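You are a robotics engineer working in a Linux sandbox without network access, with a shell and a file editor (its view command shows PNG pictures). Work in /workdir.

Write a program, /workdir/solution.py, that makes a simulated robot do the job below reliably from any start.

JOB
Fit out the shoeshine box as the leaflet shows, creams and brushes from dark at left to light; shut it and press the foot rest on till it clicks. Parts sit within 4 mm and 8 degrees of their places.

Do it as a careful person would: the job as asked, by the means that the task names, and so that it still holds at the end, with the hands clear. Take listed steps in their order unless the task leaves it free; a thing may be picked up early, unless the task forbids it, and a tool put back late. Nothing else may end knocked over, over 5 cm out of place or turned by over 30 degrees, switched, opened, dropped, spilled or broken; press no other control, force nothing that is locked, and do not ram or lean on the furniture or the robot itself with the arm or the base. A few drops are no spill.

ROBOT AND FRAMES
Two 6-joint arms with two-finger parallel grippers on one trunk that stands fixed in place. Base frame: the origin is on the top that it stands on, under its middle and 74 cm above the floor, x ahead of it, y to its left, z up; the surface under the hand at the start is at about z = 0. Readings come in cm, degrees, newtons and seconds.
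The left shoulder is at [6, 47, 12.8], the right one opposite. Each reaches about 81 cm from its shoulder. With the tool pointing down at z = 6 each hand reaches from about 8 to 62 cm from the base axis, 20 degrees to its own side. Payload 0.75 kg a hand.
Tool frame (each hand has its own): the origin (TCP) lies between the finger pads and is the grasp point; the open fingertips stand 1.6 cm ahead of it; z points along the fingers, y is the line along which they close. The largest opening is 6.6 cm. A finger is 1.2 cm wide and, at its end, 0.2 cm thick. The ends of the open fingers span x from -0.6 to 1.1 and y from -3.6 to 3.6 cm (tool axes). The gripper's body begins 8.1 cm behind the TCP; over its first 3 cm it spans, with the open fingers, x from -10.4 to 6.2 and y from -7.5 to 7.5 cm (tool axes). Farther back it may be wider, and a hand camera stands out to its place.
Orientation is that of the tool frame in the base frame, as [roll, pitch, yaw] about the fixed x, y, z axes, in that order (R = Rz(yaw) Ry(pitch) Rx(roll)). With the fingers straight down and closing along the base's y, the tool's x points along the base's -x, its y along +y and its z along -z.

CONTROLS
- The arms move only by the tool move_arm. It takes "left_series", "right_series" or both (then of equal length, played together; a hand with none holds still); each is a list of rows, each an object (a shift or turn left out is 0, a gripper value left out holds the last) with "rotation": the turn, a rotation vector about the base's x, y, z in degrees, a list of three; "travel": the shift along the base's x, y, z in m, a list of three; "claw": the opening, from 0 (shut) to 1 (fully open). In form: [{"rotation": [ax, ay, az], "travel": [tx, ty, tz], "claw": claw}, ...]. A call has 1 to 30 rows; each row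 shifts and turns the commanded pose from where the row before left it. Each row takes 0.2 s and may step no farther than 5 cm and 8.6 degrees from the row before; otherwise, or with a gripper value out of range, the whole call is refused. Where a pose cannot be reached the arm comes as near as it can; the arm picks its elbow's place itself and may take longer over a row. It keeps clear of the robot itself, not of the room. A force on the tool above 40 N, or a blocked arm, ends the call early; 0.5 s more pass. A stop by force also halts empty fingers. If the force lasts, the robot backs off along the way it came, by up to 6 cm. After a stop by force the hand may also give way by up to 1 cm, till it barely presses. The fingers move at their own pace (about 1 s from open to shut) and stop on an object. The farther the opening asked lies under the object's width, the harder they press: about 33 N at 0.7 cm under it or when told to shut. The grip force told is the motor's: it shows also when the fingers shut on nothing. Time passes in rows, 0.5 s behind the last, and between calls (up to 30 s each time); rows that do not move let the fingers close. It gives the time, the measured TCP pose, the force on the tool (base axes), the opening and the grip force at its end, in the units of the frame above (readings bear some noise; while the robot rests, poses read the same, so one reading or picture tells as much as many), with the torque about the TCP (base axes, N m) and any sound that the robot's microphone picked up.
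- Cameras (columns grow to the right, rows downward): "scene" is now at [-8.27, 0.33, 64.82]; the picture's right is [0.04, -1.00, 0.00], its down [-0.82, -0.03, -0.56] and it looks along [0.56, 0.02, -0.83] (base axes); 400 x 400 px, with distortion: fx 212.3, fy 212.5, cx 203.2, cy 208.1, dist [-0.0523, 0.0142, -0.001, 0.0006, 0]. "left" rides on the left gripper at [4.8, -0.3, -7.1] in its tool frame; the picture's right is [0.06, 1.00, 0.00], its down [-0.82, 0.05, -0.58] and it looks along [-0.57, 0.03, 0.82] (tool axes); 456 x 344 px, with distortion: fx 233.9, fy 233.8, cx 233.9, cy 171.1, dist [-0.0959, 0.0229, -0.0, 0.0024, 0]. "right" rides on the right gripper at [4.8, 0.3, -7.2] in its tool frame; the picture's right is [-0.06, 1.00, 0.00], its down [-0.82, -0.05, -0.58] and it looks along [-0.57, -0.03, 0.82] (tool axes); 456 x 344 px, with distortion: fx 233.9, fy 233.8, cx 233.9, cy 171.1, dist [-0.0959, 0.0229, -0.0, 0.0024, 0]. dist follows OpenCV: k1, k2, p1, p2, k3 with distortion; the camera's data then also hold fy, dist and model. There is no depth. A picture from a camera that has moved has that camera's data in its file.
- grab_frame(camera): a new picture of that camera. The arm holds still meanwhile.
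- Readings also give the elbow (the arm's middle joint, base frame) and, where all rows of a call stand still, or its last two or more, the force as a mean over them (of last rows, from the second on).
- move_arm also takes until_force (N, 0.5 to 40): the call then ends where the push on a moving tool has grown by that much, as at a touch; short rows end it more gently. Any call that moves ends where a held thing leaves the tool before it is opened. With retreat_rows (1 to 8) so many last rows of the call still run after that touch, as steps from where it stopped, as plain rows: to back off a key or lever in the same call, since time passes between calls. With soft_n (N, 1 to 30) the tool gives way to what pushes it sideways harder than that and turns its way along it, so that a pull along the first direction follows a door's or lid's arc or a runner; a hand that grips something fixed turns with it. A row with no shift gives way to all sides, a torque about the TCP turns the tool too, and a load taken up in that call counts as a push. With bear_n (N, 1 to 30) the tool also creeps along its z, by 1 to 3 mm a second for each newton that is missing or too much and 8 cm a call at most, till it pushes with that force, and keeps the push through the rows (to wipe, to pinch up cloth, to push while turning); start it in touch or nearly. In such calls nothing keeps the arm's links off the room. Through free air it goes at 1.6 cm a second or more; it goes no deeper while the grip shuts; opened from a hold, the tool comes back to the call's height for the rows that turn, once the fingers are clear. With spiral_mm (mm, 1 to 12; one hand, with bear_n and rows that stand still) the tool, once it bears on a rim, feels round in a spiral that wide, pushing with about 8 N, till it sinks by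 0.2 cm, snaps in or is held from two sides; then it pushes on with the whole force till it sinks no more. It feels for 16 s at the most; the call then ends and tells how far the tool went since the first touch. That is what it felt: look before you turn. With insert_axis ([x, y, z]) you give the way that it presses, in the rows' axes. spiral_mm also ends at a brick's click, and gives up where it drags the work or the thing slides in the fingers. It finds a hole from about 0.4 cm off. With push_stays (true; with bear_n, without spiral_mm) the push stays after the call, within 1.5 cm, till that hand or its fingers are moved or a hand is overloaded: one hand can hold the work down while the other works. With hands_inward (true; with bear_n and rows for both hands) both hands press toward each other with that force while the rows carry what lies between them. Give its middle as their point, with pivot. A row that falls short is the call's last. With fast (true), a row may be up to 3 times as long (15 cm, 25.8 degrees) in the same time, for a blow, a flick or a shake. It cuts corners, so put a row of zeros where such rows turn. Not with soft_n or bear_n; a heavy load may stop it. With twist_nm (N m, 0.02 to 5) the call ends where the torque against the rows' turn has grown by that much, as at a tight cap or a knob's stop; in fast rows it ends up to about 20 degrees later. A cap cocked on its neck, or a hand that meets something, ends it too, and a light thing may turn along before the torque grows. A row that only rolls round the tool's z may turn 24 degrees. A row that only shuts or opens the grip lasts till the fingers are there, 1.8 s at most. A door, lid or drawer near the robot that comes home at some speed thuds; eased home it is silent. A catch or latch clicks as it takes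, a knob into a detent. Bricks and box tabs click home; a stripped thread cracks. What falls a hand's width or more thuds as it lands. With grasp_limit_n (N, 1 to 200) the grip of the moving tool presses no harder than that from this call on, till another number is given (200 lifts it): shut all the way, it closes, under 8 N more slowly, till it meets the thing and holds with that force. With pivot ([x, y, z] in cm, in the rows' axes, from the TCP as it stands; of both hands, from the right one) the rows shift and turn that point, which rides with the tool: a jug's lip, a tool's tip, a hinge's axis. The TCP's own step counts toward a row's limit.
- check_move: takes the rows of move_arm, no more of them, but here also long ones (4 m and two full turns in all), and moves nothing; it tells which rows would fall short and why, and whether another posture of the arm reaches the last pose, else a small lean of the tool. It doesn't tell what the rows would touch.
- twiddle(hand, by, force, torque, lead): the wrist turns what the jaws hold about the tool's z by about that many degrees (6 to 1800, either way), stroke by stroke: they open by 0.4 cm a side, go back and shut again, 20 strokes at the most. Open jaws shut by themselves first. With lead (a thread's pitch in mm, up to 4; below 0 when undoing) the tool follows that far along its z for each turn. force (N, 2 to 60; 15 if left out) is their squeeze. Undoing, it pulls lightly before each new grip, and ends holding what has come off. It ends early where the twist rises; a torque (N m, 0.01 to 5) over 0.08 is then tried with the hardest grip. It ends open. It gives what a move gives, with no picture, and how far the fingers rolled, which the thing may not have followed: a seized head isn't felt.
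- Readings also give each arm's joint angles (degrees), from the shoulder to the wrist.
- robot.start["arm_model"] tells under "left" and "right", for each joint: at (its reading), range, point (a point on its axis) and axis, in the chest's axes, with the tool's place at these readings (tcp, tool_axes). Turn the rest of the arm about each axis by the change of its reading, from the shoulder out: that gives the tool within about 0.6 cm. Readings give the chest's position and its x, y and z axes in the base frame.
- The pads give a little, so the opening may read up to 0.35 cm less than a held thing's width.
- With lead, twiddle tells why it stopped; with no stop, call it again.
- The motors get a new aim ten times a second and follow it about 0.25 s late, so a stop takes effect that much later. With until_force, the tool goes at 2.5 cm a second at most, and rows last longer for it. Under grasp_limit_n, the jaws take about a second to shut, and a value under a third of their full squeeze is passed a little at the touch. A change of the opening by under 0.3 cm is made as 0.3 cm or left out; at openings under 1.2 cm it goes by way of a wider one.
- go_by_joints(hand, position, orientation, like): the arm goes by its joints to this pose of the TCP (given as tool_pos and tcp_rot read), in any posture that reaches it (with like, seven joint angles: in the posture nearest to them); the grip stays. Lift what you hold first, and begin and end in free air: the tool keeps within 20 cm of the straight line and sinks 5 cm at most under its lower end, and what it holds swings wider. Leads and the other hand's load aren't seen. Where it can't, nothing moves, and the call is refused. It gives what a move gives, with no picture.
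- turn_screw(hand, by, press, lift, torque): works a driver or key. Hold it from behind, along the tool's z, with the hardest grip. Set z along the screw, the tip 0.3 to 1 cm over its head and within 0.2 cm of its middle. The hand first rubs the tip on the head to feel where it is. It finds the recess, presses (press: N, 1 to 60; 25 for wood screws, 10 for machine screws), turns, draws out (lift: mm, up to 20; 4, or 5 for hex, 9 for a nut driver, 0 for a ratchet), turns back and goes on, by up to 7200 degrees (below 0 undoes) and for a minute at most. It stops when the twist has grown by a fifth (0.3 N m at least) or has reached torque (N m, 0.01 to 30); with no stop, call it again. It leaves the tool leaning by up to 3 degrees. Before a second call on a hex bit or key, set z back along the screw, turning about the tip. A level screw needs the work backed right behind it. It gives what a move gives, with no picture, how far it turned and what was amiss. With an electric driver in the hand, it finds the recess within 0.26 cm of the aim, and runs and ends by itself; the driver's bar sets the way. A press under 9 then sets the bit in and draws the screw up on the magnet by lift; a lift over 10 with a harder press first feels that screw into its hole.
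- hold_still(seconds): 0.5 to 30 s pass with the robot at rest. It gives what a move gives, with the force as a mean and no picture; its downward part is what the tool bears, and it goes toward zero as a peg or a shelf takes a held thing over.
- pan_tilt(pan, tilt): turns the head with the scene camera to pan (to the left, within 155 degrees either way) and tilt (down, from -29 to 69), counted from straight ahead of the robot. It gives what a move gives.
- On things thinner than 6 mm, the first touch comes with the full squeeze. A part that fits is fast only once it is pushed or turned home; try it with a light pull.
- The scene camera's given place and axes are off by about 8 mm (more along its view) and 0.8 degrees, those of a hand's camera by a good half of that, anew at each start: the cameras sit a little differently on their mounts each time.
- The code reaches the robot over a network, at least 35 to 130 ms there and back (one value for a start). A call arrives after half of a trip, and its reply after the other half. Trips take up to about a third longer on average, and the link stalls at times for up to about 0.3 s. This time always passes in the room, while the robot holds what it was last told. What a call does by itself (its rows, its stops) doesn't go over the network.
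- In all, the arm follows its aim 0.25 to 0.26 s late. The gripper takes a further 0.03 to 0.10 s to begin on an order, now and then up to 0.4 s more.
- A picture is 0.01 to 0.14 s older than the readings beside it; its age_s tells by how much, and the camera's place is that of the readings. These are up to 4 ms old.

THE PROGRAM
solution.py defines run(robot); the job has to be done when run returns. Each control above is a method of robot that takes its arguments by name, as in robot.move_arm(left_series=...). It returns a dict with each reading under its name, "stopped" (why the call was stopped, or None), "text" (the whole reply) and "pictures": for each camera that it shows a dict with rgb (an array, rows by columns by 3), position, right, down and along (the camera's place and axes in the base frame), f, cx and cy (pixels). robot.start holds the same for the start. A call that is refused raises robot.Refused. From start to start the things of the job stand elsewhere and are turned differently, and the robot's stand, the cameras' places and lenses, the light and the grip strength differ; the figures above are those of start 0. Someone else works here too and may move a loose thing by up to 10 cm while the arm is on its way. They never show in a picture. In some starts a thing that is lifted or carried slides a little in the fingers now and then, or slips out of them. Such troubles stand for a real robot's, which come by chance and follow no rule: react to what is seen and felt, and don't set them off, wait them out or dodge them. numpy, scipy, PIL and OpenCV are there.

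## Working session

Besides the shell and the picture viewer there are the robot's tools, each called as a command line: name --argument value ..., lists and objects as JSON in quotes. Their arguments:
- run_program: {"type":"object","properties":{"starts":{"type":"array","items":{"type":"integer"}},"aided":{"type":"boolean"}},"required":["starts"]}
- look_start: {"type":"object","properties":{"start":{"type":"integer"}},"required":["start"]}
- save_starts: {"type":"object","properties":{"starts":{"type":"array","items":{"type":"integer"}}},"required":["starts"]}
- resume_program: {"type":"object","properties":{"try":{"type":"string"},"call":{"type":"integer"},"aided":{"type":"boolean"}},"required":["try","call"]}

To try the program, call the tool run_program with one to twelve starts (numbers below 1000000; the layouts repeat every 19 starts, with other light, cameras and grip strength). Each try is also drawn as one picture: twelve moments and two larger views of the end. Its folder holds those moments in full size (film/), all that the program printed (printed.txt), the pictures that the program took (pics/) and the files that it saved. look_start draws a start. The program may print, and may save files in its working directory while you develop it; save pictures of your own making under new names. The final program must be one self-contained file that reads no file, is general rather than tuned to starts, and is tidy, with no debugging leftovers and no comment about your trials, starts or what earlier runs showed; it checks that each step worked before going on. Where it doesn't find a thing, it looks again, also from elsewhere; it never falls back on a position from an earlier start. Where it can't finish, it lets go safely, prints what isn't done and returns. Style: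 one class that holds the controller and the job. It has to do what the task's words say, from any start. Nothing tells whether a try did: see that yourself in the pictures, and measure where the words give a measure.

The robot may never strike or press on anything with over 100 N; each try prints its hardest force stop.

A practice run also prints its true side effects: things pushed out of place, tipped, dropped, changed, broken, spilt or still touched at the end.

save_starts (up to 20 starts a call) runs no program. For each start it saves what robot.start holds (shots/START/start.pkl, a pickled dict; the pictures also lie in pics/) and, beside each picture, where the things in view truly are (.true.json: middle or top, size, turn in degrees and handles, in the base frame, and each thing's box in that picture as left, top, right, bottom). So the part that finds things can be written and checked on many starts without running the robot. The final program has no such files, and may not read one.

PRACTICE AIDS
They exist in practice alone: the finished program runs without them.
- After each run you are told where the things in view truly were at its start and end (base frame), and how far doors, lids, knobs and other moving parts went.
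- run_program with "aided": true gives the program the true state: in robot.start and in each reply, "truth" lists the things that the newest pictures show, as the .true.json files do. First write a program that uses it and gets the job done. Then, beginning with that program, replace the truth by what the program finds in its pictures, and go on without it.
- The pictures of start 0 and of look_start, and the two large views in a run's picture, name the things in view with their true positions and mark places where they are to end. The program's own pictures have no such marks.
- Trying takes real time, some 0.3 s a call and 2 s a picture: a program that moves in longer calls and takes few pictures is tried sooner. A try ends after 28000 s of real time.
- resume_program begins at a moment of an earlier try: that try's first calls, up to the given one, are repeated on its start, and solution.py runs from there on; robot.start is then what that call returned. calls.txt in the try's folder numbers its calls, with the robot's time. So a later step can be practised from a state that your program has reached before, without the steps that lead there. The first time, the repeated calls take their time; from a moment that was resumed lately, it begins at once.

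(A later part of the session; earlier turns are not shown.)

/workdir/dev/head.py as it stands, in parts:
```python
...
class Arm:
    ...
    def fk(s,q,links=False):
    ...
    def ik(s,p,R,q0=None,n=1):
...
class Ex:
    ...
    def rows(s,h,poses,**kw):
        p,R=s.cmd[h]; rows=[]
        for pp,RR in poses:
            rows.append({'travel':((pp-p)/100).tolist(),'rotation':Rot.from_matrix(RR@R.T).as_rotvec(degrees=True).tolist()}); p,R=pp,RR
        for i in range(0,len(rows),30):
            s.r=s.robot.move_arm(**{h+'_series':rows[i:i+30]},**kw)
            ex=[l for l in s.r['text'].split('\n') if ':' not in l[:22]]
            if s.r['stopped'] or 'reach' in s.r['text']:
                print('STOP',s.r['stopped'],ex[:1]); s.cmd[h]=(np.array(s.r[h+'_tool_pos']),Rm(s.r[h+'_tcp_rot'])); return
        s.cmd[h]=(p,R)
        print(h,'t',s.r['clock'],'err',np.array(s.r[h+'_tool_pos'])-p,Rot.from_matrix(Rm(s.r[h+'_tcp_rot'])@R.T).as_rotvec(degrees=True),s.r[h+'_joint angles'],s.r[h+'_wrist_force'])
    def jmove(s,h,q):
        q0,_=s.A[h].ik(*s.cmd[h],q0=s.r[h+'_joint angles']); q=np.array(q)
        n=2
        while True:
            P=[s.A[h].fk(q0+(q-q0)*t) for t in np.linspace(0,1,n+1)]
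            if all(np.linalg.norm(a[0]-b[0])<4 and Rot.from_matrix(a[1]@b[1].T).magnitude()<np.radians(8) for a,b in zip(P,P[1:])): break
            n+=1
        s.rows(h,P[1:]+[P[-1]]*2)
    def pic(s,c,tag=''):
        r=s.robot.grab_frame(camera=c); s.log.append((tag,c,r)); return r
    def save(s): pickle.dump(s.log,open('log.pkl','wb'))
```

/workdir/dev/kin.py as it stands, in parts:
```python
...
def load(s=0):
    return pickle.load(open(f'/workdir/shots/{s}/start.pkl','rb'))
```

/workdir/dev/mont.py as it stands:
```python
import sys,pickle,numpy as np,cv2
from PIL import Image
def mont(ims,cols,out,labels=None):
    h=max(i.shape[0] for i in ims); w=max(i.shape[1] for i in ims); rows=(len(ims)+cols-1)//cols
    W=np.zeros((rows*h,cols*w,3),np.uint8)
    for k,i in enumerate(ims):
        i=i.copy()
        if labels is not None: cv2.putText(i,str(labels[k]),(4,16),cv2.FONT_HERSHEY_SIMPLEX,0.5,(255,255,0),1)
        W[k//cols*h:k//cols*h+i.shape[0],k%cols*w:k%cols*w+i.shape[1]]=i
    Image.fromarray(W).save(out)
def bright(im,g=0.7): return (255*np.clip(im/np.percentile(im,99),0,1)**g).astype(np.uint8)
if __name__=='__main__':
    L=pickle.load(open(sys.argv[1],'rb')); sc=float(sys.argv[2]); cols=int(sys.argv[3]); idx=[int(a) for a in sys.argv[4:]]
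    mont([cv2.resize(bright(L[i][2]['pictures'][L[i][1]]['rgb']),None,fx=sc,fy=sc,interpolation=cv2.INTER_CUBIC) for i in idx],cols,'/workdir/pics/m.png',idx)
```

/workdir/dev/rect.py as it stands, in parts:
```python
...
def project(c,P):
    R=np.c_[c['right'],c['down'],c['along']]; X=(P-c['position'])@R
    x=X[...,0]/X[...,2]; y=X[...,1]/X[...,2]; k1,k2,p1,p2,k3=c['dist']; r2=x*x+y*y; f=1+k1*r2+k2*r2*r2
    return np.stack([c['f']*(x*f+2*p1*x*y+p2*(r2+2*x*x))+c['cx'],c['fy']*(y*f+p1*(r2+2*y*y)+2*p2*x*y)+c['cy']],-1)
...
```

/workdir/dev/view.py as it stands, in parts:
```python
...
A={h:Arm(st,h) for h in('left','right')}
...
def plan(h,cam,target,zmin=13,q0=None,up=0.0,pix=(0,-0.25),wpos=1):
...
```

View /workdir/pics/m1.png

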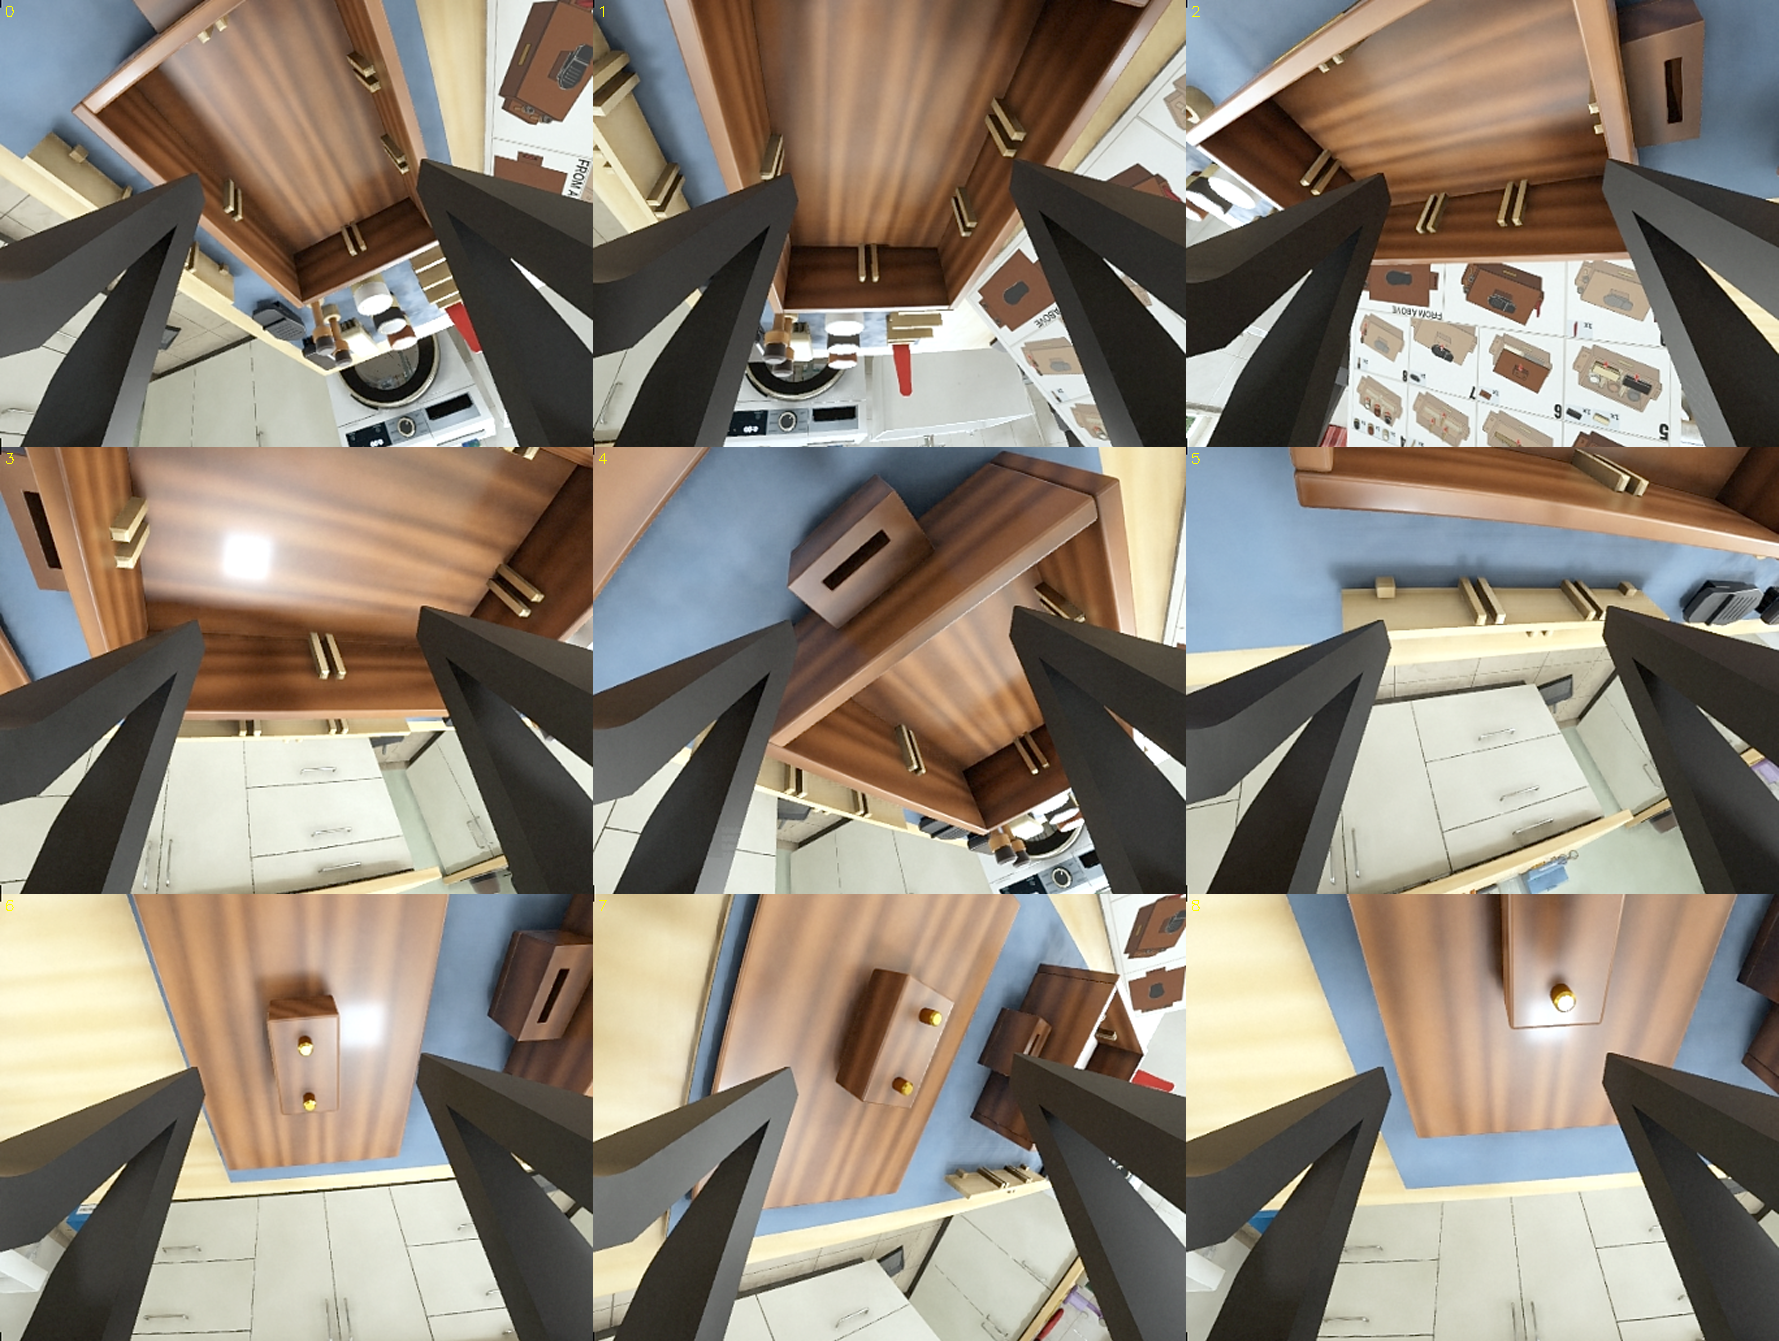

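View /workdir/pics/m2.png

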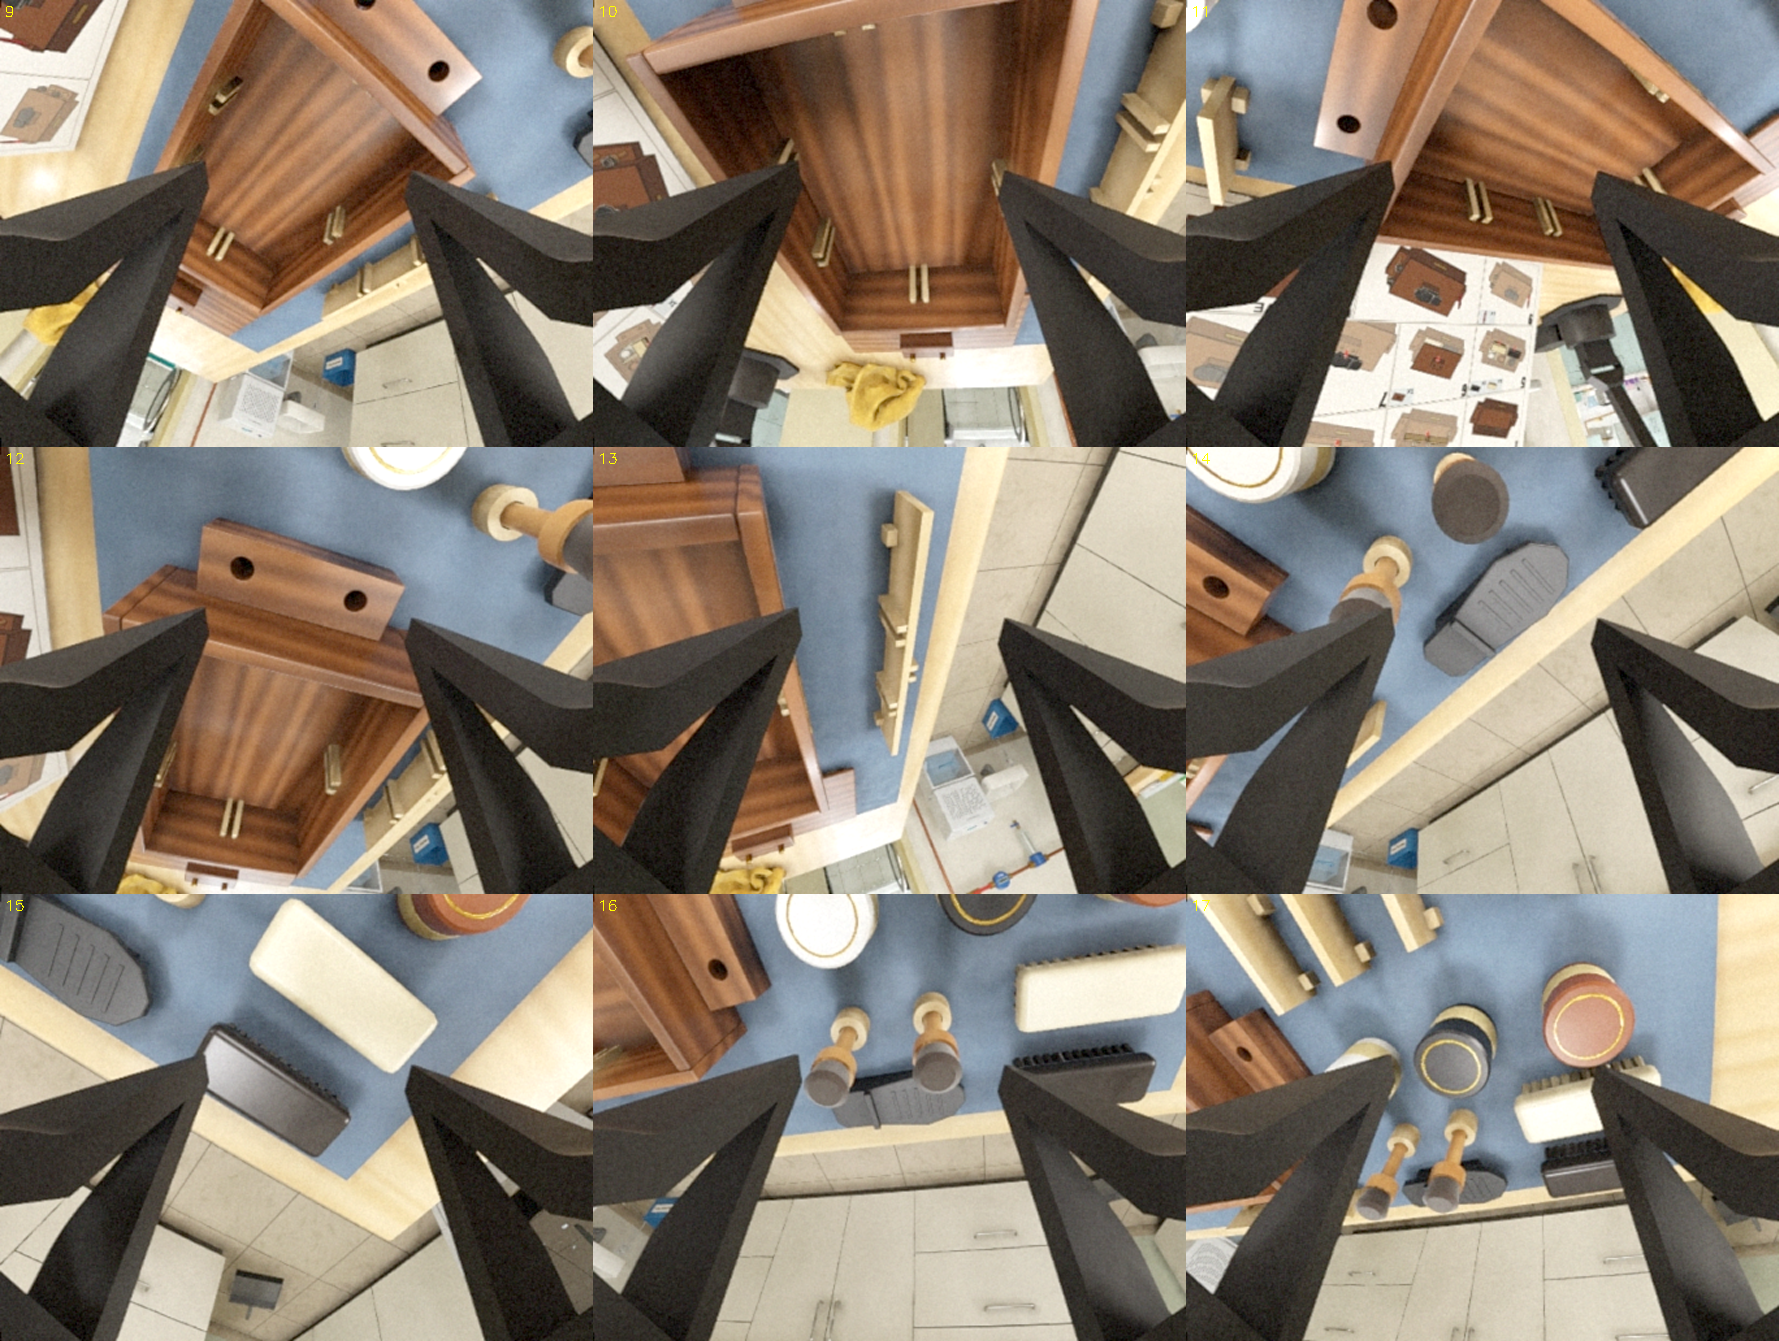

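View /workdir/pics/m.png

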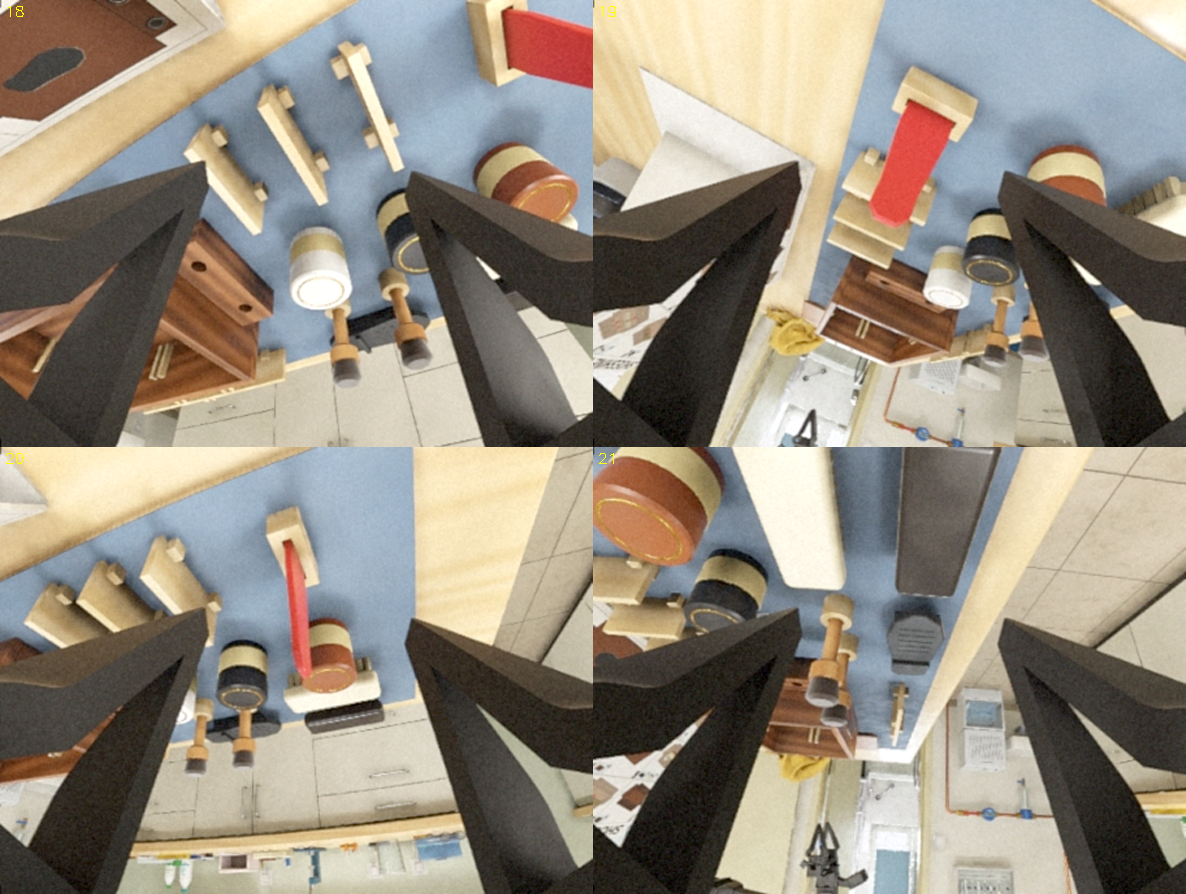

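```bash
cd /workdir
cd dev; cat > vis.py <<'E'
import numpy as np, cv2
from scipy.spatial import ConvexHull
from scipy.spatial.transform import Rotation as Rot

def pose(R=np.eye(3), p=(0,0,0)):
    T=np.eye(4); T[:3,:3]=R; T[:3,3]=p; return T
def inv(T): return pose(T[:3,:3].T,-T[:3,:3].T@T[:3,3])
def app(T,P): return P@T[:3,:3].T+T[:3,3]
def expm(v): return pose(Rot.from_rotvec(v[3:]).as_matrix(),v[:3])
def yawp(p,yaw=0): return pose(Rot.from_euler('z',yaw,degrees=True).as_matrix(),p)

class Solid:
    def __init__(s,V,mat,step=0.5):
        V=np.array(V,float); s.V=V; s.mat=mat
        h=ConvexHull(V); eq=np.round(h.equations,5)+0.0
        s.planes,fid=np.unique(eq,axis=0,return_inverse=True); fid=fid.ravel()
        P=[];D=[];NA=[];NB=[];W=[]
        for i,(tri,nb) in enumerate(zip(h.simplices,h.neighbors)):
            for k in range(3):
                j=nb[k]
                na,nbb=s.planes[fid[i],:3],s.planes[fid[j],:3]
                if j<i or na@nbb>0.9999: continue
                a,b=V[np.delete(tri,k)]; L=np.linalg.norm(b-a); n=max(1,int(round(L/step)))
                for t in (np.arange(n)+.5)/n: P.append(a+(b-a)*t); D.append((b-a)/L); NA.append(na); NB.append(nbb)
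        s.P,s.D,s.NA,s.NB=map(np.array,(P,D,NA,NB))
        s.c=(V.max(0)+V.min(0))/2; s.r=np.linalg.norm(V-s.c,axis=1).max()
    def hit(s,o,d):
        den=d@s.planes[:,:3].T; num=-(s.planes[:,:3]@o+s.planes[:,3])
        with np.errstate(divide='ignore',invalid='ignore'): t=num/den
        tin=np.where(den<0,t,-1e9); f=tin.argmax(1); t0=tin.max(1); t1=np.where(den>0,t,1e9).min(1)
        return np.where((t0<t1)&(t0>0),t0,np.inf),f
def cub(x0,x1,y0,y1,z0,z1,mat,step=0.5): return Solid([(x,y,z) for x in(x0,x1) for y in(y0,y1) for z in(z0,z1)],mat,step)
def cyl(x,y,r,z0,z1,mat,n=24,r1=None,step=0.5):
    a=np.arange(n)*2*np.pi/n; r1=r if r1 is None else r1
    return Solid([(x+rr*np.cos(t),y+rr*np.sin(t),z) for t in a for rr,z in((r,z0),(r1,z1))],mat,step)

class Cam:
    def __init__(s,c):
        s.rgb=c['rgb']; s.f=np.array([c['f'],c['fy']]); s.c=np.array([c['cx'],c['cy']]); s.k=np.array(c['dist'],float)
        R=np.c_[c['right'],c['down'],c['along']]; s.T=pose(Rot.from_matrix(R).as_matrix(),c['position'])
        s.h,s.w=s.rgb.shape[:2]
    def px(s,X):
        z=np.maximum(X[...,2],0.5); x=X[...,0]/z; y=X[...,1]/z; k1,k2,p1,p2,_=s.k; r2=np.minimum(x*x+y*y,4); f=1+k1*r2+k2*r2*r2
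        return np.stack([x*f+2*p1*x*y+p2*(r2+2*x*x),y*f+p1*(r2+2*y*y)+2*p2*x*y],-1)*s.f+s.c
    def ray(s,uv):
        m=(np.asarray(uv,float)-s.c)/s.f; x,y=m[...,0],m[...,1]; k1,k2,p1,p2,_=s.k
        for _ in range(8):
            r2=x*x+y*y; f=1+k1*r2+k2*r2*r2
            x,y=(m[...,0]-2*p1*x*y-p2*(r2+2*x*x))/f,(m[...,1]-p1*(r2+2*y*y)-2*p2*x*y)/f
        d=np.stack([x,y,np.ones_like(x)],-1); return d/np.linalg.norm(d,axis=-1,keepdims=True)

def cast(items,d):
    """items: list of (solids, pose in camera frame); d: unit rays."""
    best=np.full(len(d),np.inf); mat=np.full(len(d),-1); N=np.zeros((len(d),3))
    for solids,T in items:
        Ti=inv(T); o=Ti[:3,3]; dd=d@T[:3,:3]
        for s in solids:
            v=s.c-o; al=dd@v; i=np.nonzero((v@v-al*al<s.r*s.r)&(al>-s.r))[0]
            if not len(i): continue
            t,f=s.hit(o,dd[i]); m=t<best[i]; i=i[m]
            best[i]=t[m]; mat[i]=s.mat; N[i]=s.planes[f[m],:3]@T[:3,:3].T
    return best,mat,N
def edges(cam,solids,T,items,margin=3):
    """Visible edge samples of the solids at pose T (camera frame)."""
    P,D,NA,NB=(np.vstack([getattr(s,k) for s in solids]) for k in('P','D','NA','NB'))
    sid=np.concatenate([np.full(len(s.P),k) for k,s in enumerate(solids)]); pid=np.arange(len(P))
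    o=inv(T)[:3,3]; v=o-P; a=(NA*v).sum(1); b=(NB*v).sum(1)
    X=app(T,P); uv=cam.px(X)
    ok=((a*b<0)|((a>0)&(b>0)&((NA*NB).sum(1)<0.75)))&(X[:,2]>2)&(uv>margin).all(1)&(uv[:,0]<cam.w-1-margin)&(uv[:,1]<cam.h-1-margin)
    P,D,X,uv,pid=P[ok],D[ok],X[ok],uv[ok],pid[ok]
    t=cam.px(app(T,P+0.02*D))-uv; L=np.linalg.norm(t,axis=1); n=np.c_[-t[:,1],t[:,0]]/np.maximum(L,1e-9)[:,None]
    dist=np.linalg.norm(X,axis=1); k=len(P)
    d,m,N=cast(items,cam.ray(np.r_[uv-0.3*n,uv+0.3*n]))
    da,db=np.minimum(d[:k],1e3),np.minimum(d[k:],1e3)
    ok=(np.abs(np.minimum(da,db)-dist)<0.25)&((m[:k]!=m[k:])|((N[:k]*N[k:]).sum(1)<0.8)|(np.abs(da-db)>0.6))&(L>0.02*cam.f[0]/dist*0.25)
    return dict(P=P[ok],uv=uv[ok],n=n[ok],ma=m[:k][ok],mb=m[k:][ok],pid=pid[ok],sid=sid[pid[ok]],Na=N[:k][ok],Nb=N[k:][ok])
E
cat > zoom.py <<'E'
import sys,pickle,numpy as np,cv2
from PIL import Image
from mont import bright,mont
def crop(rgb,x0,y0,x1,y1,sc,grid=20,pts=None):
    im=cv2.resize(bright(rgb)[y0:y1,x0:x1],None,fx=sc,fy=sc,interpolation=cv2.INTER_CUBIC)
    if grid:
        for x in range((x0+grid-1)//grid*grid,x1,grid):
            X=int((x-x0+.5)*sc); cv2.line(im,(X,0),(X,8),(0,255,0)); cv2.putText(im,str(x),(X-10,20),0,0.35,(0,255,0))
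        for y in range((y0+grid-1)//grid*grid,y1,grid):
            Y=int((y-y0+.5)*sc); cv2.line(im,(0,Y),(8,Y),(0,255,0)); cv2.putText(im,str(y),(10,Y+4),0,0.35,(0,255,0))
    for uv,col in pts or []:
        for u,v in uv: cv2.circle(im,(int(((u-x0+.5)*sc-.5)*16),int(((v-y0+.5)*sc-.5)*16)),14,col,-1,cv2.LINE_AA,4)
    return im
E
cat > g1.py <<'E'
import pickle
from vis import *
from zoom import *
L=pickle.load(open('../runs/006_start0/log.pkl','rb'))
def box(w=0.9,fl=0.8,rh=3.5,rt=0.4,gap=0.9,rd=0.7,yq=4.0,hb=3.0,db=3.6,hw=2.8,dw=5.5,hz=5.0,dz=5.0):
    S=[cub(-8.4,8.4,-12.9,12.9,0,fl,1),cub(-8.4,-8.4+w,-12.9,12.9,fl,7.4,1),cub(8.4-w,8.4,-12.9,12.9,fl,7.4,1),cub(-8.4+w,8.4-w,-12.9,-12.9+w,fl,7.4,1),cub(-8.4+w,8.4-w,12.9-w,12.9,fl,7.4,1)]
    xi=8.4-w; yi=12.9-w
    for s in(-1,1):
        a,b=sorted((s*gap/2,s*(gap/2+rt)))
        S+=[cub(a,b,yi-rd,yi,fl,fl+rh,2),cub(a,b,-yi,-yi+rd,fl,fl+rh,2),cub(xi-rd,xi,a,b,fl,fl+rh,2),cub(-xi,-xi+rd,yq+a,yq+b,fl,fl+rh,2),cub(-xi,-xi+rd,-yq+a,-yq+b,fl,fl+rh,2)]
    S+=[cub(-hw,hw,-12.9-hb,-12.9,0,hz,1),cub(-dw,dw,12.9,12.9+db,0,dz,1)]
    return S
S=box(); Tb=yawp((47,-0.5,0.9))
ims=[]
idx=[0,1,3,4,9,10]
for i in idx:
    c=Cam(L[i][2]['pictures'][L[i][1]]); T=inv(c.T)@Tb
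    e=edges(c,S,T,[(S,T)])
    ims.append(crop(c.rgb,0,0,456,344,1.3,0,[(e['uv'],(0,255,0))]))
mont(ims,3,'../pics/m.png',idx)
E
python3 g1.py
```

```text
(no output)
```

View /workdir/pics/m.png

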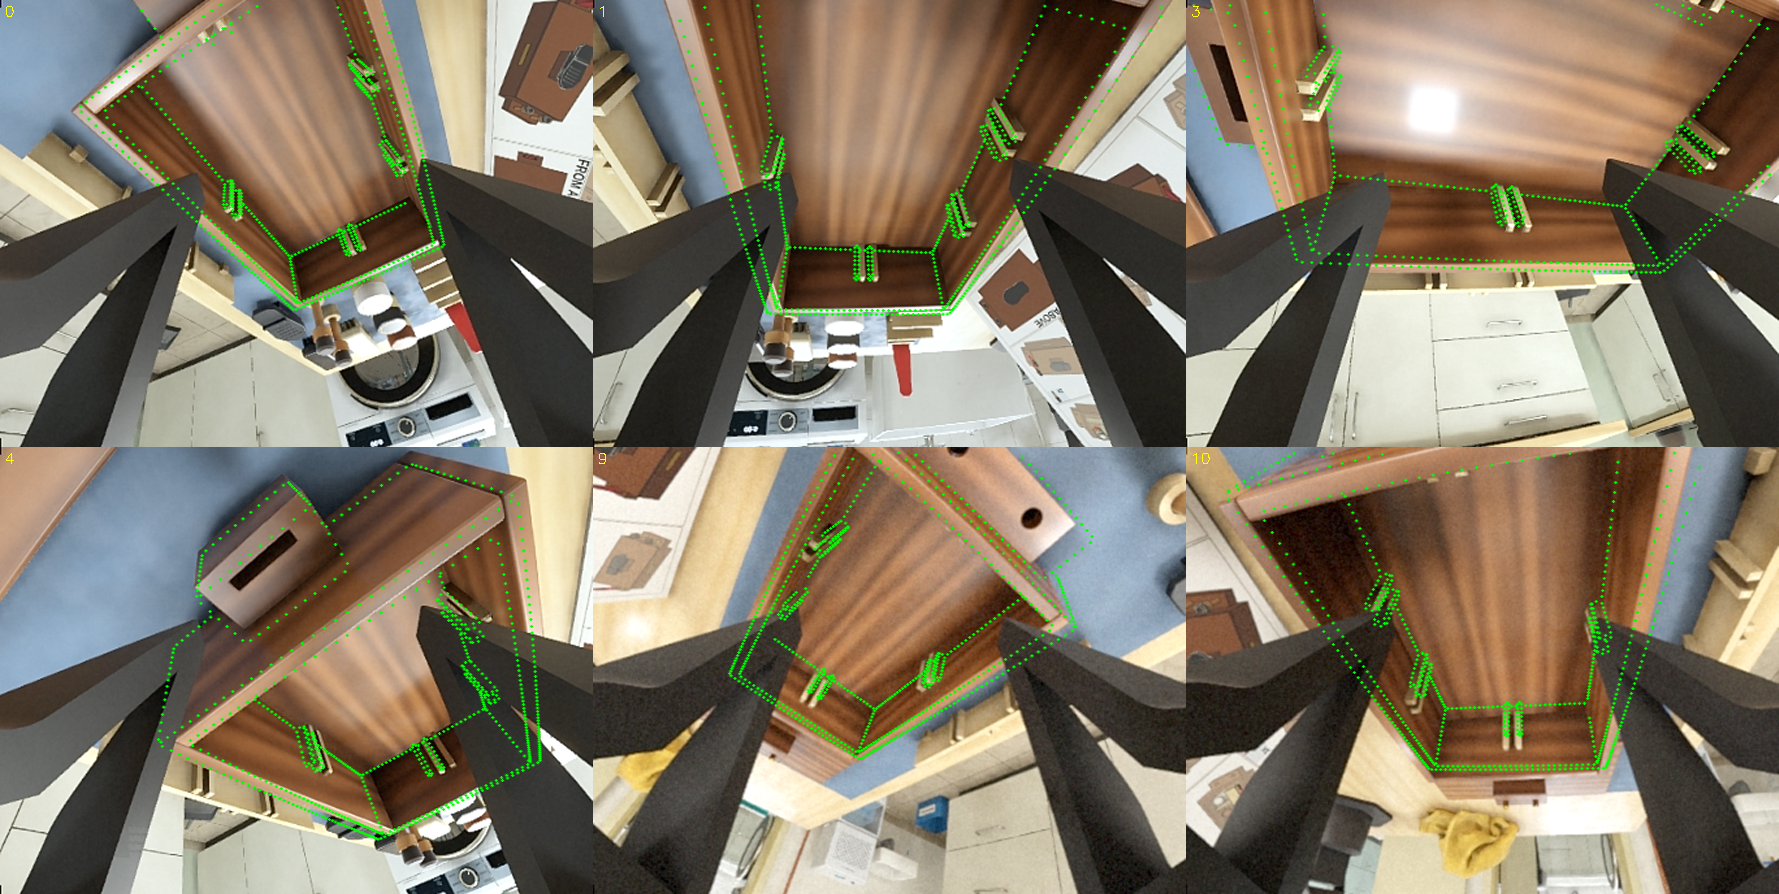

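```bash
cd /workdir/dev; cat > v4.py <<'E'
from view import *
a=A['right']
z=np.array([0.3,0.5,-0.8]); z/=np.linalg.norm(z); y=np.cross(z,[0,1,0]); y/=np.linalg.norm(y); R=np.c_[np.cross(y,z),y,z]
q,e=a.ik(np.array([46,-6,18]),R,q0=[40,20,0,70,0,60,0]); print(q,e)
t=np.array([46,-6,18])-5*z
for c in [(50,10,30),(54,14,34)]:
  print(plan('left',c,t,zmin=14,q0=[40,20,0,70,0,60,-40],pix=(0,-0.25)))
E
python3 v4.py
```

```text
[ 42.33  20.9    0.    77.88  13.37  47.06 120.52] 2.0576769143364722e-14
(array([ 35.36,  37.93,   0.  ,  35.09,  41.19,  80.62, -89.83]), array([46.83,  2.1 , 28.37]), array([[ 0.59,  0.8 , -0.07],
       [ 0.5 , -0.44, -0.75],
       [-0.63,  0.4 , -0.66]]), np.float64(0.13438667440160856))
(array([  29.01,   37.79,    0.  ,   30.  ,   44.01,   86.26, -115.81]), array([49.56,  7.  , 31.45]), array([[ 0.88,  0.48, -0.05],
       [ 0.28, -0.58, -0.77],
       [-0.4 ,  0.66, -0.64]]), np.float64(0.18050762855313543))
```

```bash
cd /workdir/dev; cat >> head.py <<'E'
    def claw(s,h,v):
        s.r=s.robot.move_arm(**{h+'_series':[{'claw':v}]*2}); print(h,'claw',v,s.r[h+'_gripper_width'],s.r[h+'_gripper_force'])
E
cat head.py > ../solution.py; cat >> ../solution.py <<'E'
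def run(robot):
    e=Ex(robot)
    q=[ 42.33,20.9,0,77.88,13.37,47.06,120.52]
    e.jmove('right',[35,15,0,70,0,90,60])
    e.jmove('right',q)
    e.jmove('left',[20,20,0,60,20,90,-60])
    e.jmove('left',[ 29.01,37.79,0,30,44.01,86.26,-115.81])
    for r in (120,75,30,-15,-60):
        q[6]=r; e.jmove('right',q); e.pic('left',('roll',r))
    for v in (0.75,0.5,0.25,0.1,0):
        e.claw('right',v); e.pic('right',('claw',v))
    for r in (-60,-15,30):
        q[6]=r; e.jmove('right',q); e.pic('left',('roll',r))
    e.pic('scene')
    e.claw('right',1)
    e.jmove('left',[25,20,0,60,10,80,-60])
    for v in (0.5,0.1,0,1):
        e.claw('left',v); e.pic('left',('claw',v))
    Q={'left':np.array([30,35,0,50,10,80,-40.]),'right':np.array([30,35,0,50,20,70,30.])}
    for h in Q: e.jmove(h,Q[h])
    seq=list(np.arange(0,3.1,.5))+list(np.arange(2.5,-3.1,-.5))+list(np.arange(-2.5,1.1,.5))+[1,1,-1,-1,1,0.8,1.1,1.2,1.3,1.4]
    for d in seq:
        rows={}
        for h in Q:
            qq=Q[h]+d*np.array([1,1,0,-1,1,1,1]); pp,RR=e.A[h].fk(qq); p,R=e.cmd[h]
            rows[h+'_series']=[{'travel':((pp-p)/100).tolist(),'rotation':Rot.from_matrix(RR@R.T).as_rotvec(degrees=True).tolist()}]; e.cmd[h]=(pp,RR)
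        r=robot.move_arm(**rows); e.log.append((('step',d),None,r))
    for k in range(3):
        r=robot.hold_still(seconds=3); e.log.append((('step',d),None,r))
    e.save()
E
```

```text
(no output)
```

run_program --starts '[0]'

```text
start 0: the program ran to its end; ended at 93 s after 83 calls; force stops 0; side effects: none; picture: runs/007_start0/film.png
truly, at the start (base frame, cm): long divider middle [63.0, -1.0, 2.9], turned 90.0 degrees; short divider middle [39.0, 21.0, 2.9], turned 90.0 degrees; short divider middle [39.0, 26.0, 2.9], turned 90.0 degrees; short divider middle [39.0, 31.0, 2.9], turned 90.0 degrees; black shoe cream middle [49.0, 30.5, 3.5], turned 90.0 degrees; brown shoe cream middle [49.0, 38.5, 3.5], turned 90.0 degrees; white shoe cream middle [49.0, 22.5, 3.5], turned 90.0 degrees; black shine brush middle [63.2, 37.5, 2.6], turned 90.0 degrees; cream shine brush middle [56.0, 37.5, 2.6], turned 90.0 degrees; round dauber middle [56.5, 21.0, 5.5], turned 90.0 degrees; round dauber middle [56.5, 27.0, 5.5], turned 90.0 degrees; shoe horn middle [39.0, 39.0, 6.2], turned 90.0 degrees; shoeshine lid middle [50.5, -29.8, 3.7], turned 180.0 degrees; foot rest middle [63.3, 23.1, 2.3], turned 90.0 degrees; shoeshine box leaflet middle [19.7, 5.7, 13.3], turned 84.0 degrees; shoeshine box middle [47.0, -0.2, 4.6], turned 90.0 degrees
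truly, at the end (base frame, cm): long divider middle [63.0, -1.0, 2.9], turned 90.0 degrees; short divider middle [39.0, 21.0, 2.9], turned 90.0 degrees; short divider middle [39.0, 26.0, 2.9], turned 90.0 degrees; short divider middle [39.0, 31.0, 2.9], turned 90.0 degrees; black shoe cream middle [49.0, 30.5, 3.5], turned 90.0 degrees; brown shoe cream middle [49.0, 38.5, 3.5], turned 90.0 degrees; white shoe cream middle [49.0, 22.5, 3.5], turned 90.0 degrees; black shine brush middle [63.2, 37.5, 2.6], turned 90.0 degrees; cream shine brush middle [56.0, 37.5, 2.6], turned 90.0 degrees; round dauber middle [56.5, 21.0, 5.5], turned 90.0 degrees; round dauber middle [56.5, 27.0, 5.5], turned 90.0 degrees; shoe horn middle [39.0, 39.0, 6.2], turned 90.0 degrees; shoeshine lid middle [50.5, -29.8, 3.7], turned 180.0 degrees; foot rest middle [63.3, 23.1, 2.3], turned 90.0 degrees; blue work board middle [50.5, 4.0, 1.6], turned 90.0 degrees; shoeshine box middle [47.0, -0.2, 4.6], turned 90.0 degrees
right t 2.2 err [ 0.05  0.13 -0.66] [-0.12  0.5   0.04] [35.0, 15.5, 0.0, 70.4, 0.2, 89.5, 60.0] [4.6, 3.8, 1.8]
right t 5.2 err [ 0.08 -0.62  0.24] [-1.33 -0.64 -0.7 ] [42.4, 20.2, 0.0, 78.1, 11.1, 47.6, 122.1] [0.8, 0.6, 2.2]
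left t 9.7 err [-0.15  0.43 -0.51] [-0.03  0.54  0.73] [19.6, 19.4, 0.0, 61.9, 20.1, 89.2, -60.0] [-5.0, 1.6, -2.6]
left t 12.7 err [ 0.56  0.15 -0.81] [-0.21  1.37  0.42] [28.4, 39.0, 0.0, 29.4, 44.8, 86.4, -115.4] [2.8, -0.8, 2.9]
right t 14.1 err [-0.01 -0.5  -0.04] [-1.2  -0.21 -1.03] [42.5, 20.4, 0.0, 78.3, 11.3, 47.4, 121.9] [-1.7, -0.6, 1.5]
right t 16.4 err [-0.1  -0.25 -0.19] [-0.31 -0.17 -0.62] [42.5, 20.4, 0.0, 78.9, 12.5, 46.5, 76.0] [-0.5, 0.0, 0.2]
right t 18.8 err [-0.38 -0.08 -0.34] [0.11 0.35 0.19] [42.4, 20.4, 0.0, 79.2, 14.0, 46.5, 29.5] [-1.5, -0.4, 0.2]
right t 21.1 err [-0.68 -0.08 -0.3 ] [0.01 1.61 0.87] [42.2, 20.6, 0.0, 78.6, 15.1, 48.0, -16.2] [-3.2, -2.4, -0.9]
right t 23.4 err [-0.64 -0.14 -0.29] [-0.72  2.18  1.05] [42.2, 21.1, 0.0, 77.5, 14.7, 49.6, -60.9] [-3.6, -3.0, -0.7]
right claw 0.75 4.99 0.0
right claw 0.5 3.31 0.0
right claw 0.25 1.71 0.1
right claw 0.1 0.61 0.2
right claw 0 0.0 25.5
right t 31.6 err [-0.45 -0.16 -0.29] [-0.69  2.01  1.05] [42.0, 21.2, 0.0, 77.2, 14.8, 49.6, -61.2] [-2.1, -1.5, -0.2]
right t 33.9 err [-0.25 -0.   -0.32] [-0.14  0.98  1.37] [42.0, 21.3, 0.0, 77.7, 15.1, 48.2, -17.1] [1.0, 1.1, 0.6]
right t 36.2 err [-0.01 -0.12 -0.68] [-0.08  0.45  0.52] [42.0, 21.2, 0.0, 78.5, 14.4, 46.8, 28.7] [3.3, 2.3, 0.9]
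right claw 1 6.61 0.1
left t 41.3 err [ 0.21 -0.5  -1.2 ] [ 0.1   0.86 -0.3 ] [25.3, 21.3, 0.0, 60.1, 10.3, 79.4, -60.1] [5.8, -3.6, 1.7]
left claw 0.5 3.31 0.1
left claw 0.1 0.61 0.1
left claw 0 0.0 25.6
left claw 1 6.61 0.1
left t 49.2 err [-0.51  0.42 -0.25] [ 0.51  0.12 -0.02] [30.0, 33.6, 0.0, 52.6, 9.6, 79.2, -40.2] [-7.0, 3.0, -2.8]
right t 50.9 err [-0.42 -0.26 -0.46] [-0.06  0.14  0.03] [30.0, 33.7, 0.0, 53.0, 20.2, 68.6, 29.4] [-6.0, -3.4, -1.8]
```

```bash
cd /workdir/dev; python3 mont.py ../runs/007_start0/log.pkl 1 4 0 1 2 3 4 10 11 12 5 6 8 9; cat > j1.py <<'E'
import pickle,numpy as np
import matplotlib; matplotlib.use('Agg'); import matplotlib.pyplot as plt
L=pickle.load(open('../runs/007_start0/log.pkl','rb'))
S=[(t[1],r) for t,c,r in L if t and t[0]=='step']
Q={'left':np.array([30,35,0,50,10,80,-40.]),'right':np.array([30,35,0,50,20,70,30.])}
fig,ax=plt.subplots(2,6,figsize=(18,6))
for k,h in enumerate(Q):
    d=np.array([s[0] for s in S]); q=(np.array([s[1][h+'_joint angles'] for s in S])-Q[h])*[1,1,1,-1,1,1,1]
    for j,i in enumerate([0,1,3,4,5,6]):
        ax[k,j].plot(d,'k'); ax[k,j].plot(q[:,i],'r.-'); ax[k,j].set_title(f'{h} j{i}'); ax[k,j].grid()
plt.tight_layout(); plt.savefig('../pics/j.png',dpi=90)
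print([s[1]['clock'] for s in S][:5])
E
python3 j1.py
```

```text
Traceback (most recent call last):
  File "/workdir/dev/j1.py", line 2, in <module>
    import matplotlib; matplotlib.use('Agg'); import matplotlib.pyplot as plt
    ^^^^^^^^^^^^^^^^^
ModuleNotFoundError: No module named 'matplotlib'
```

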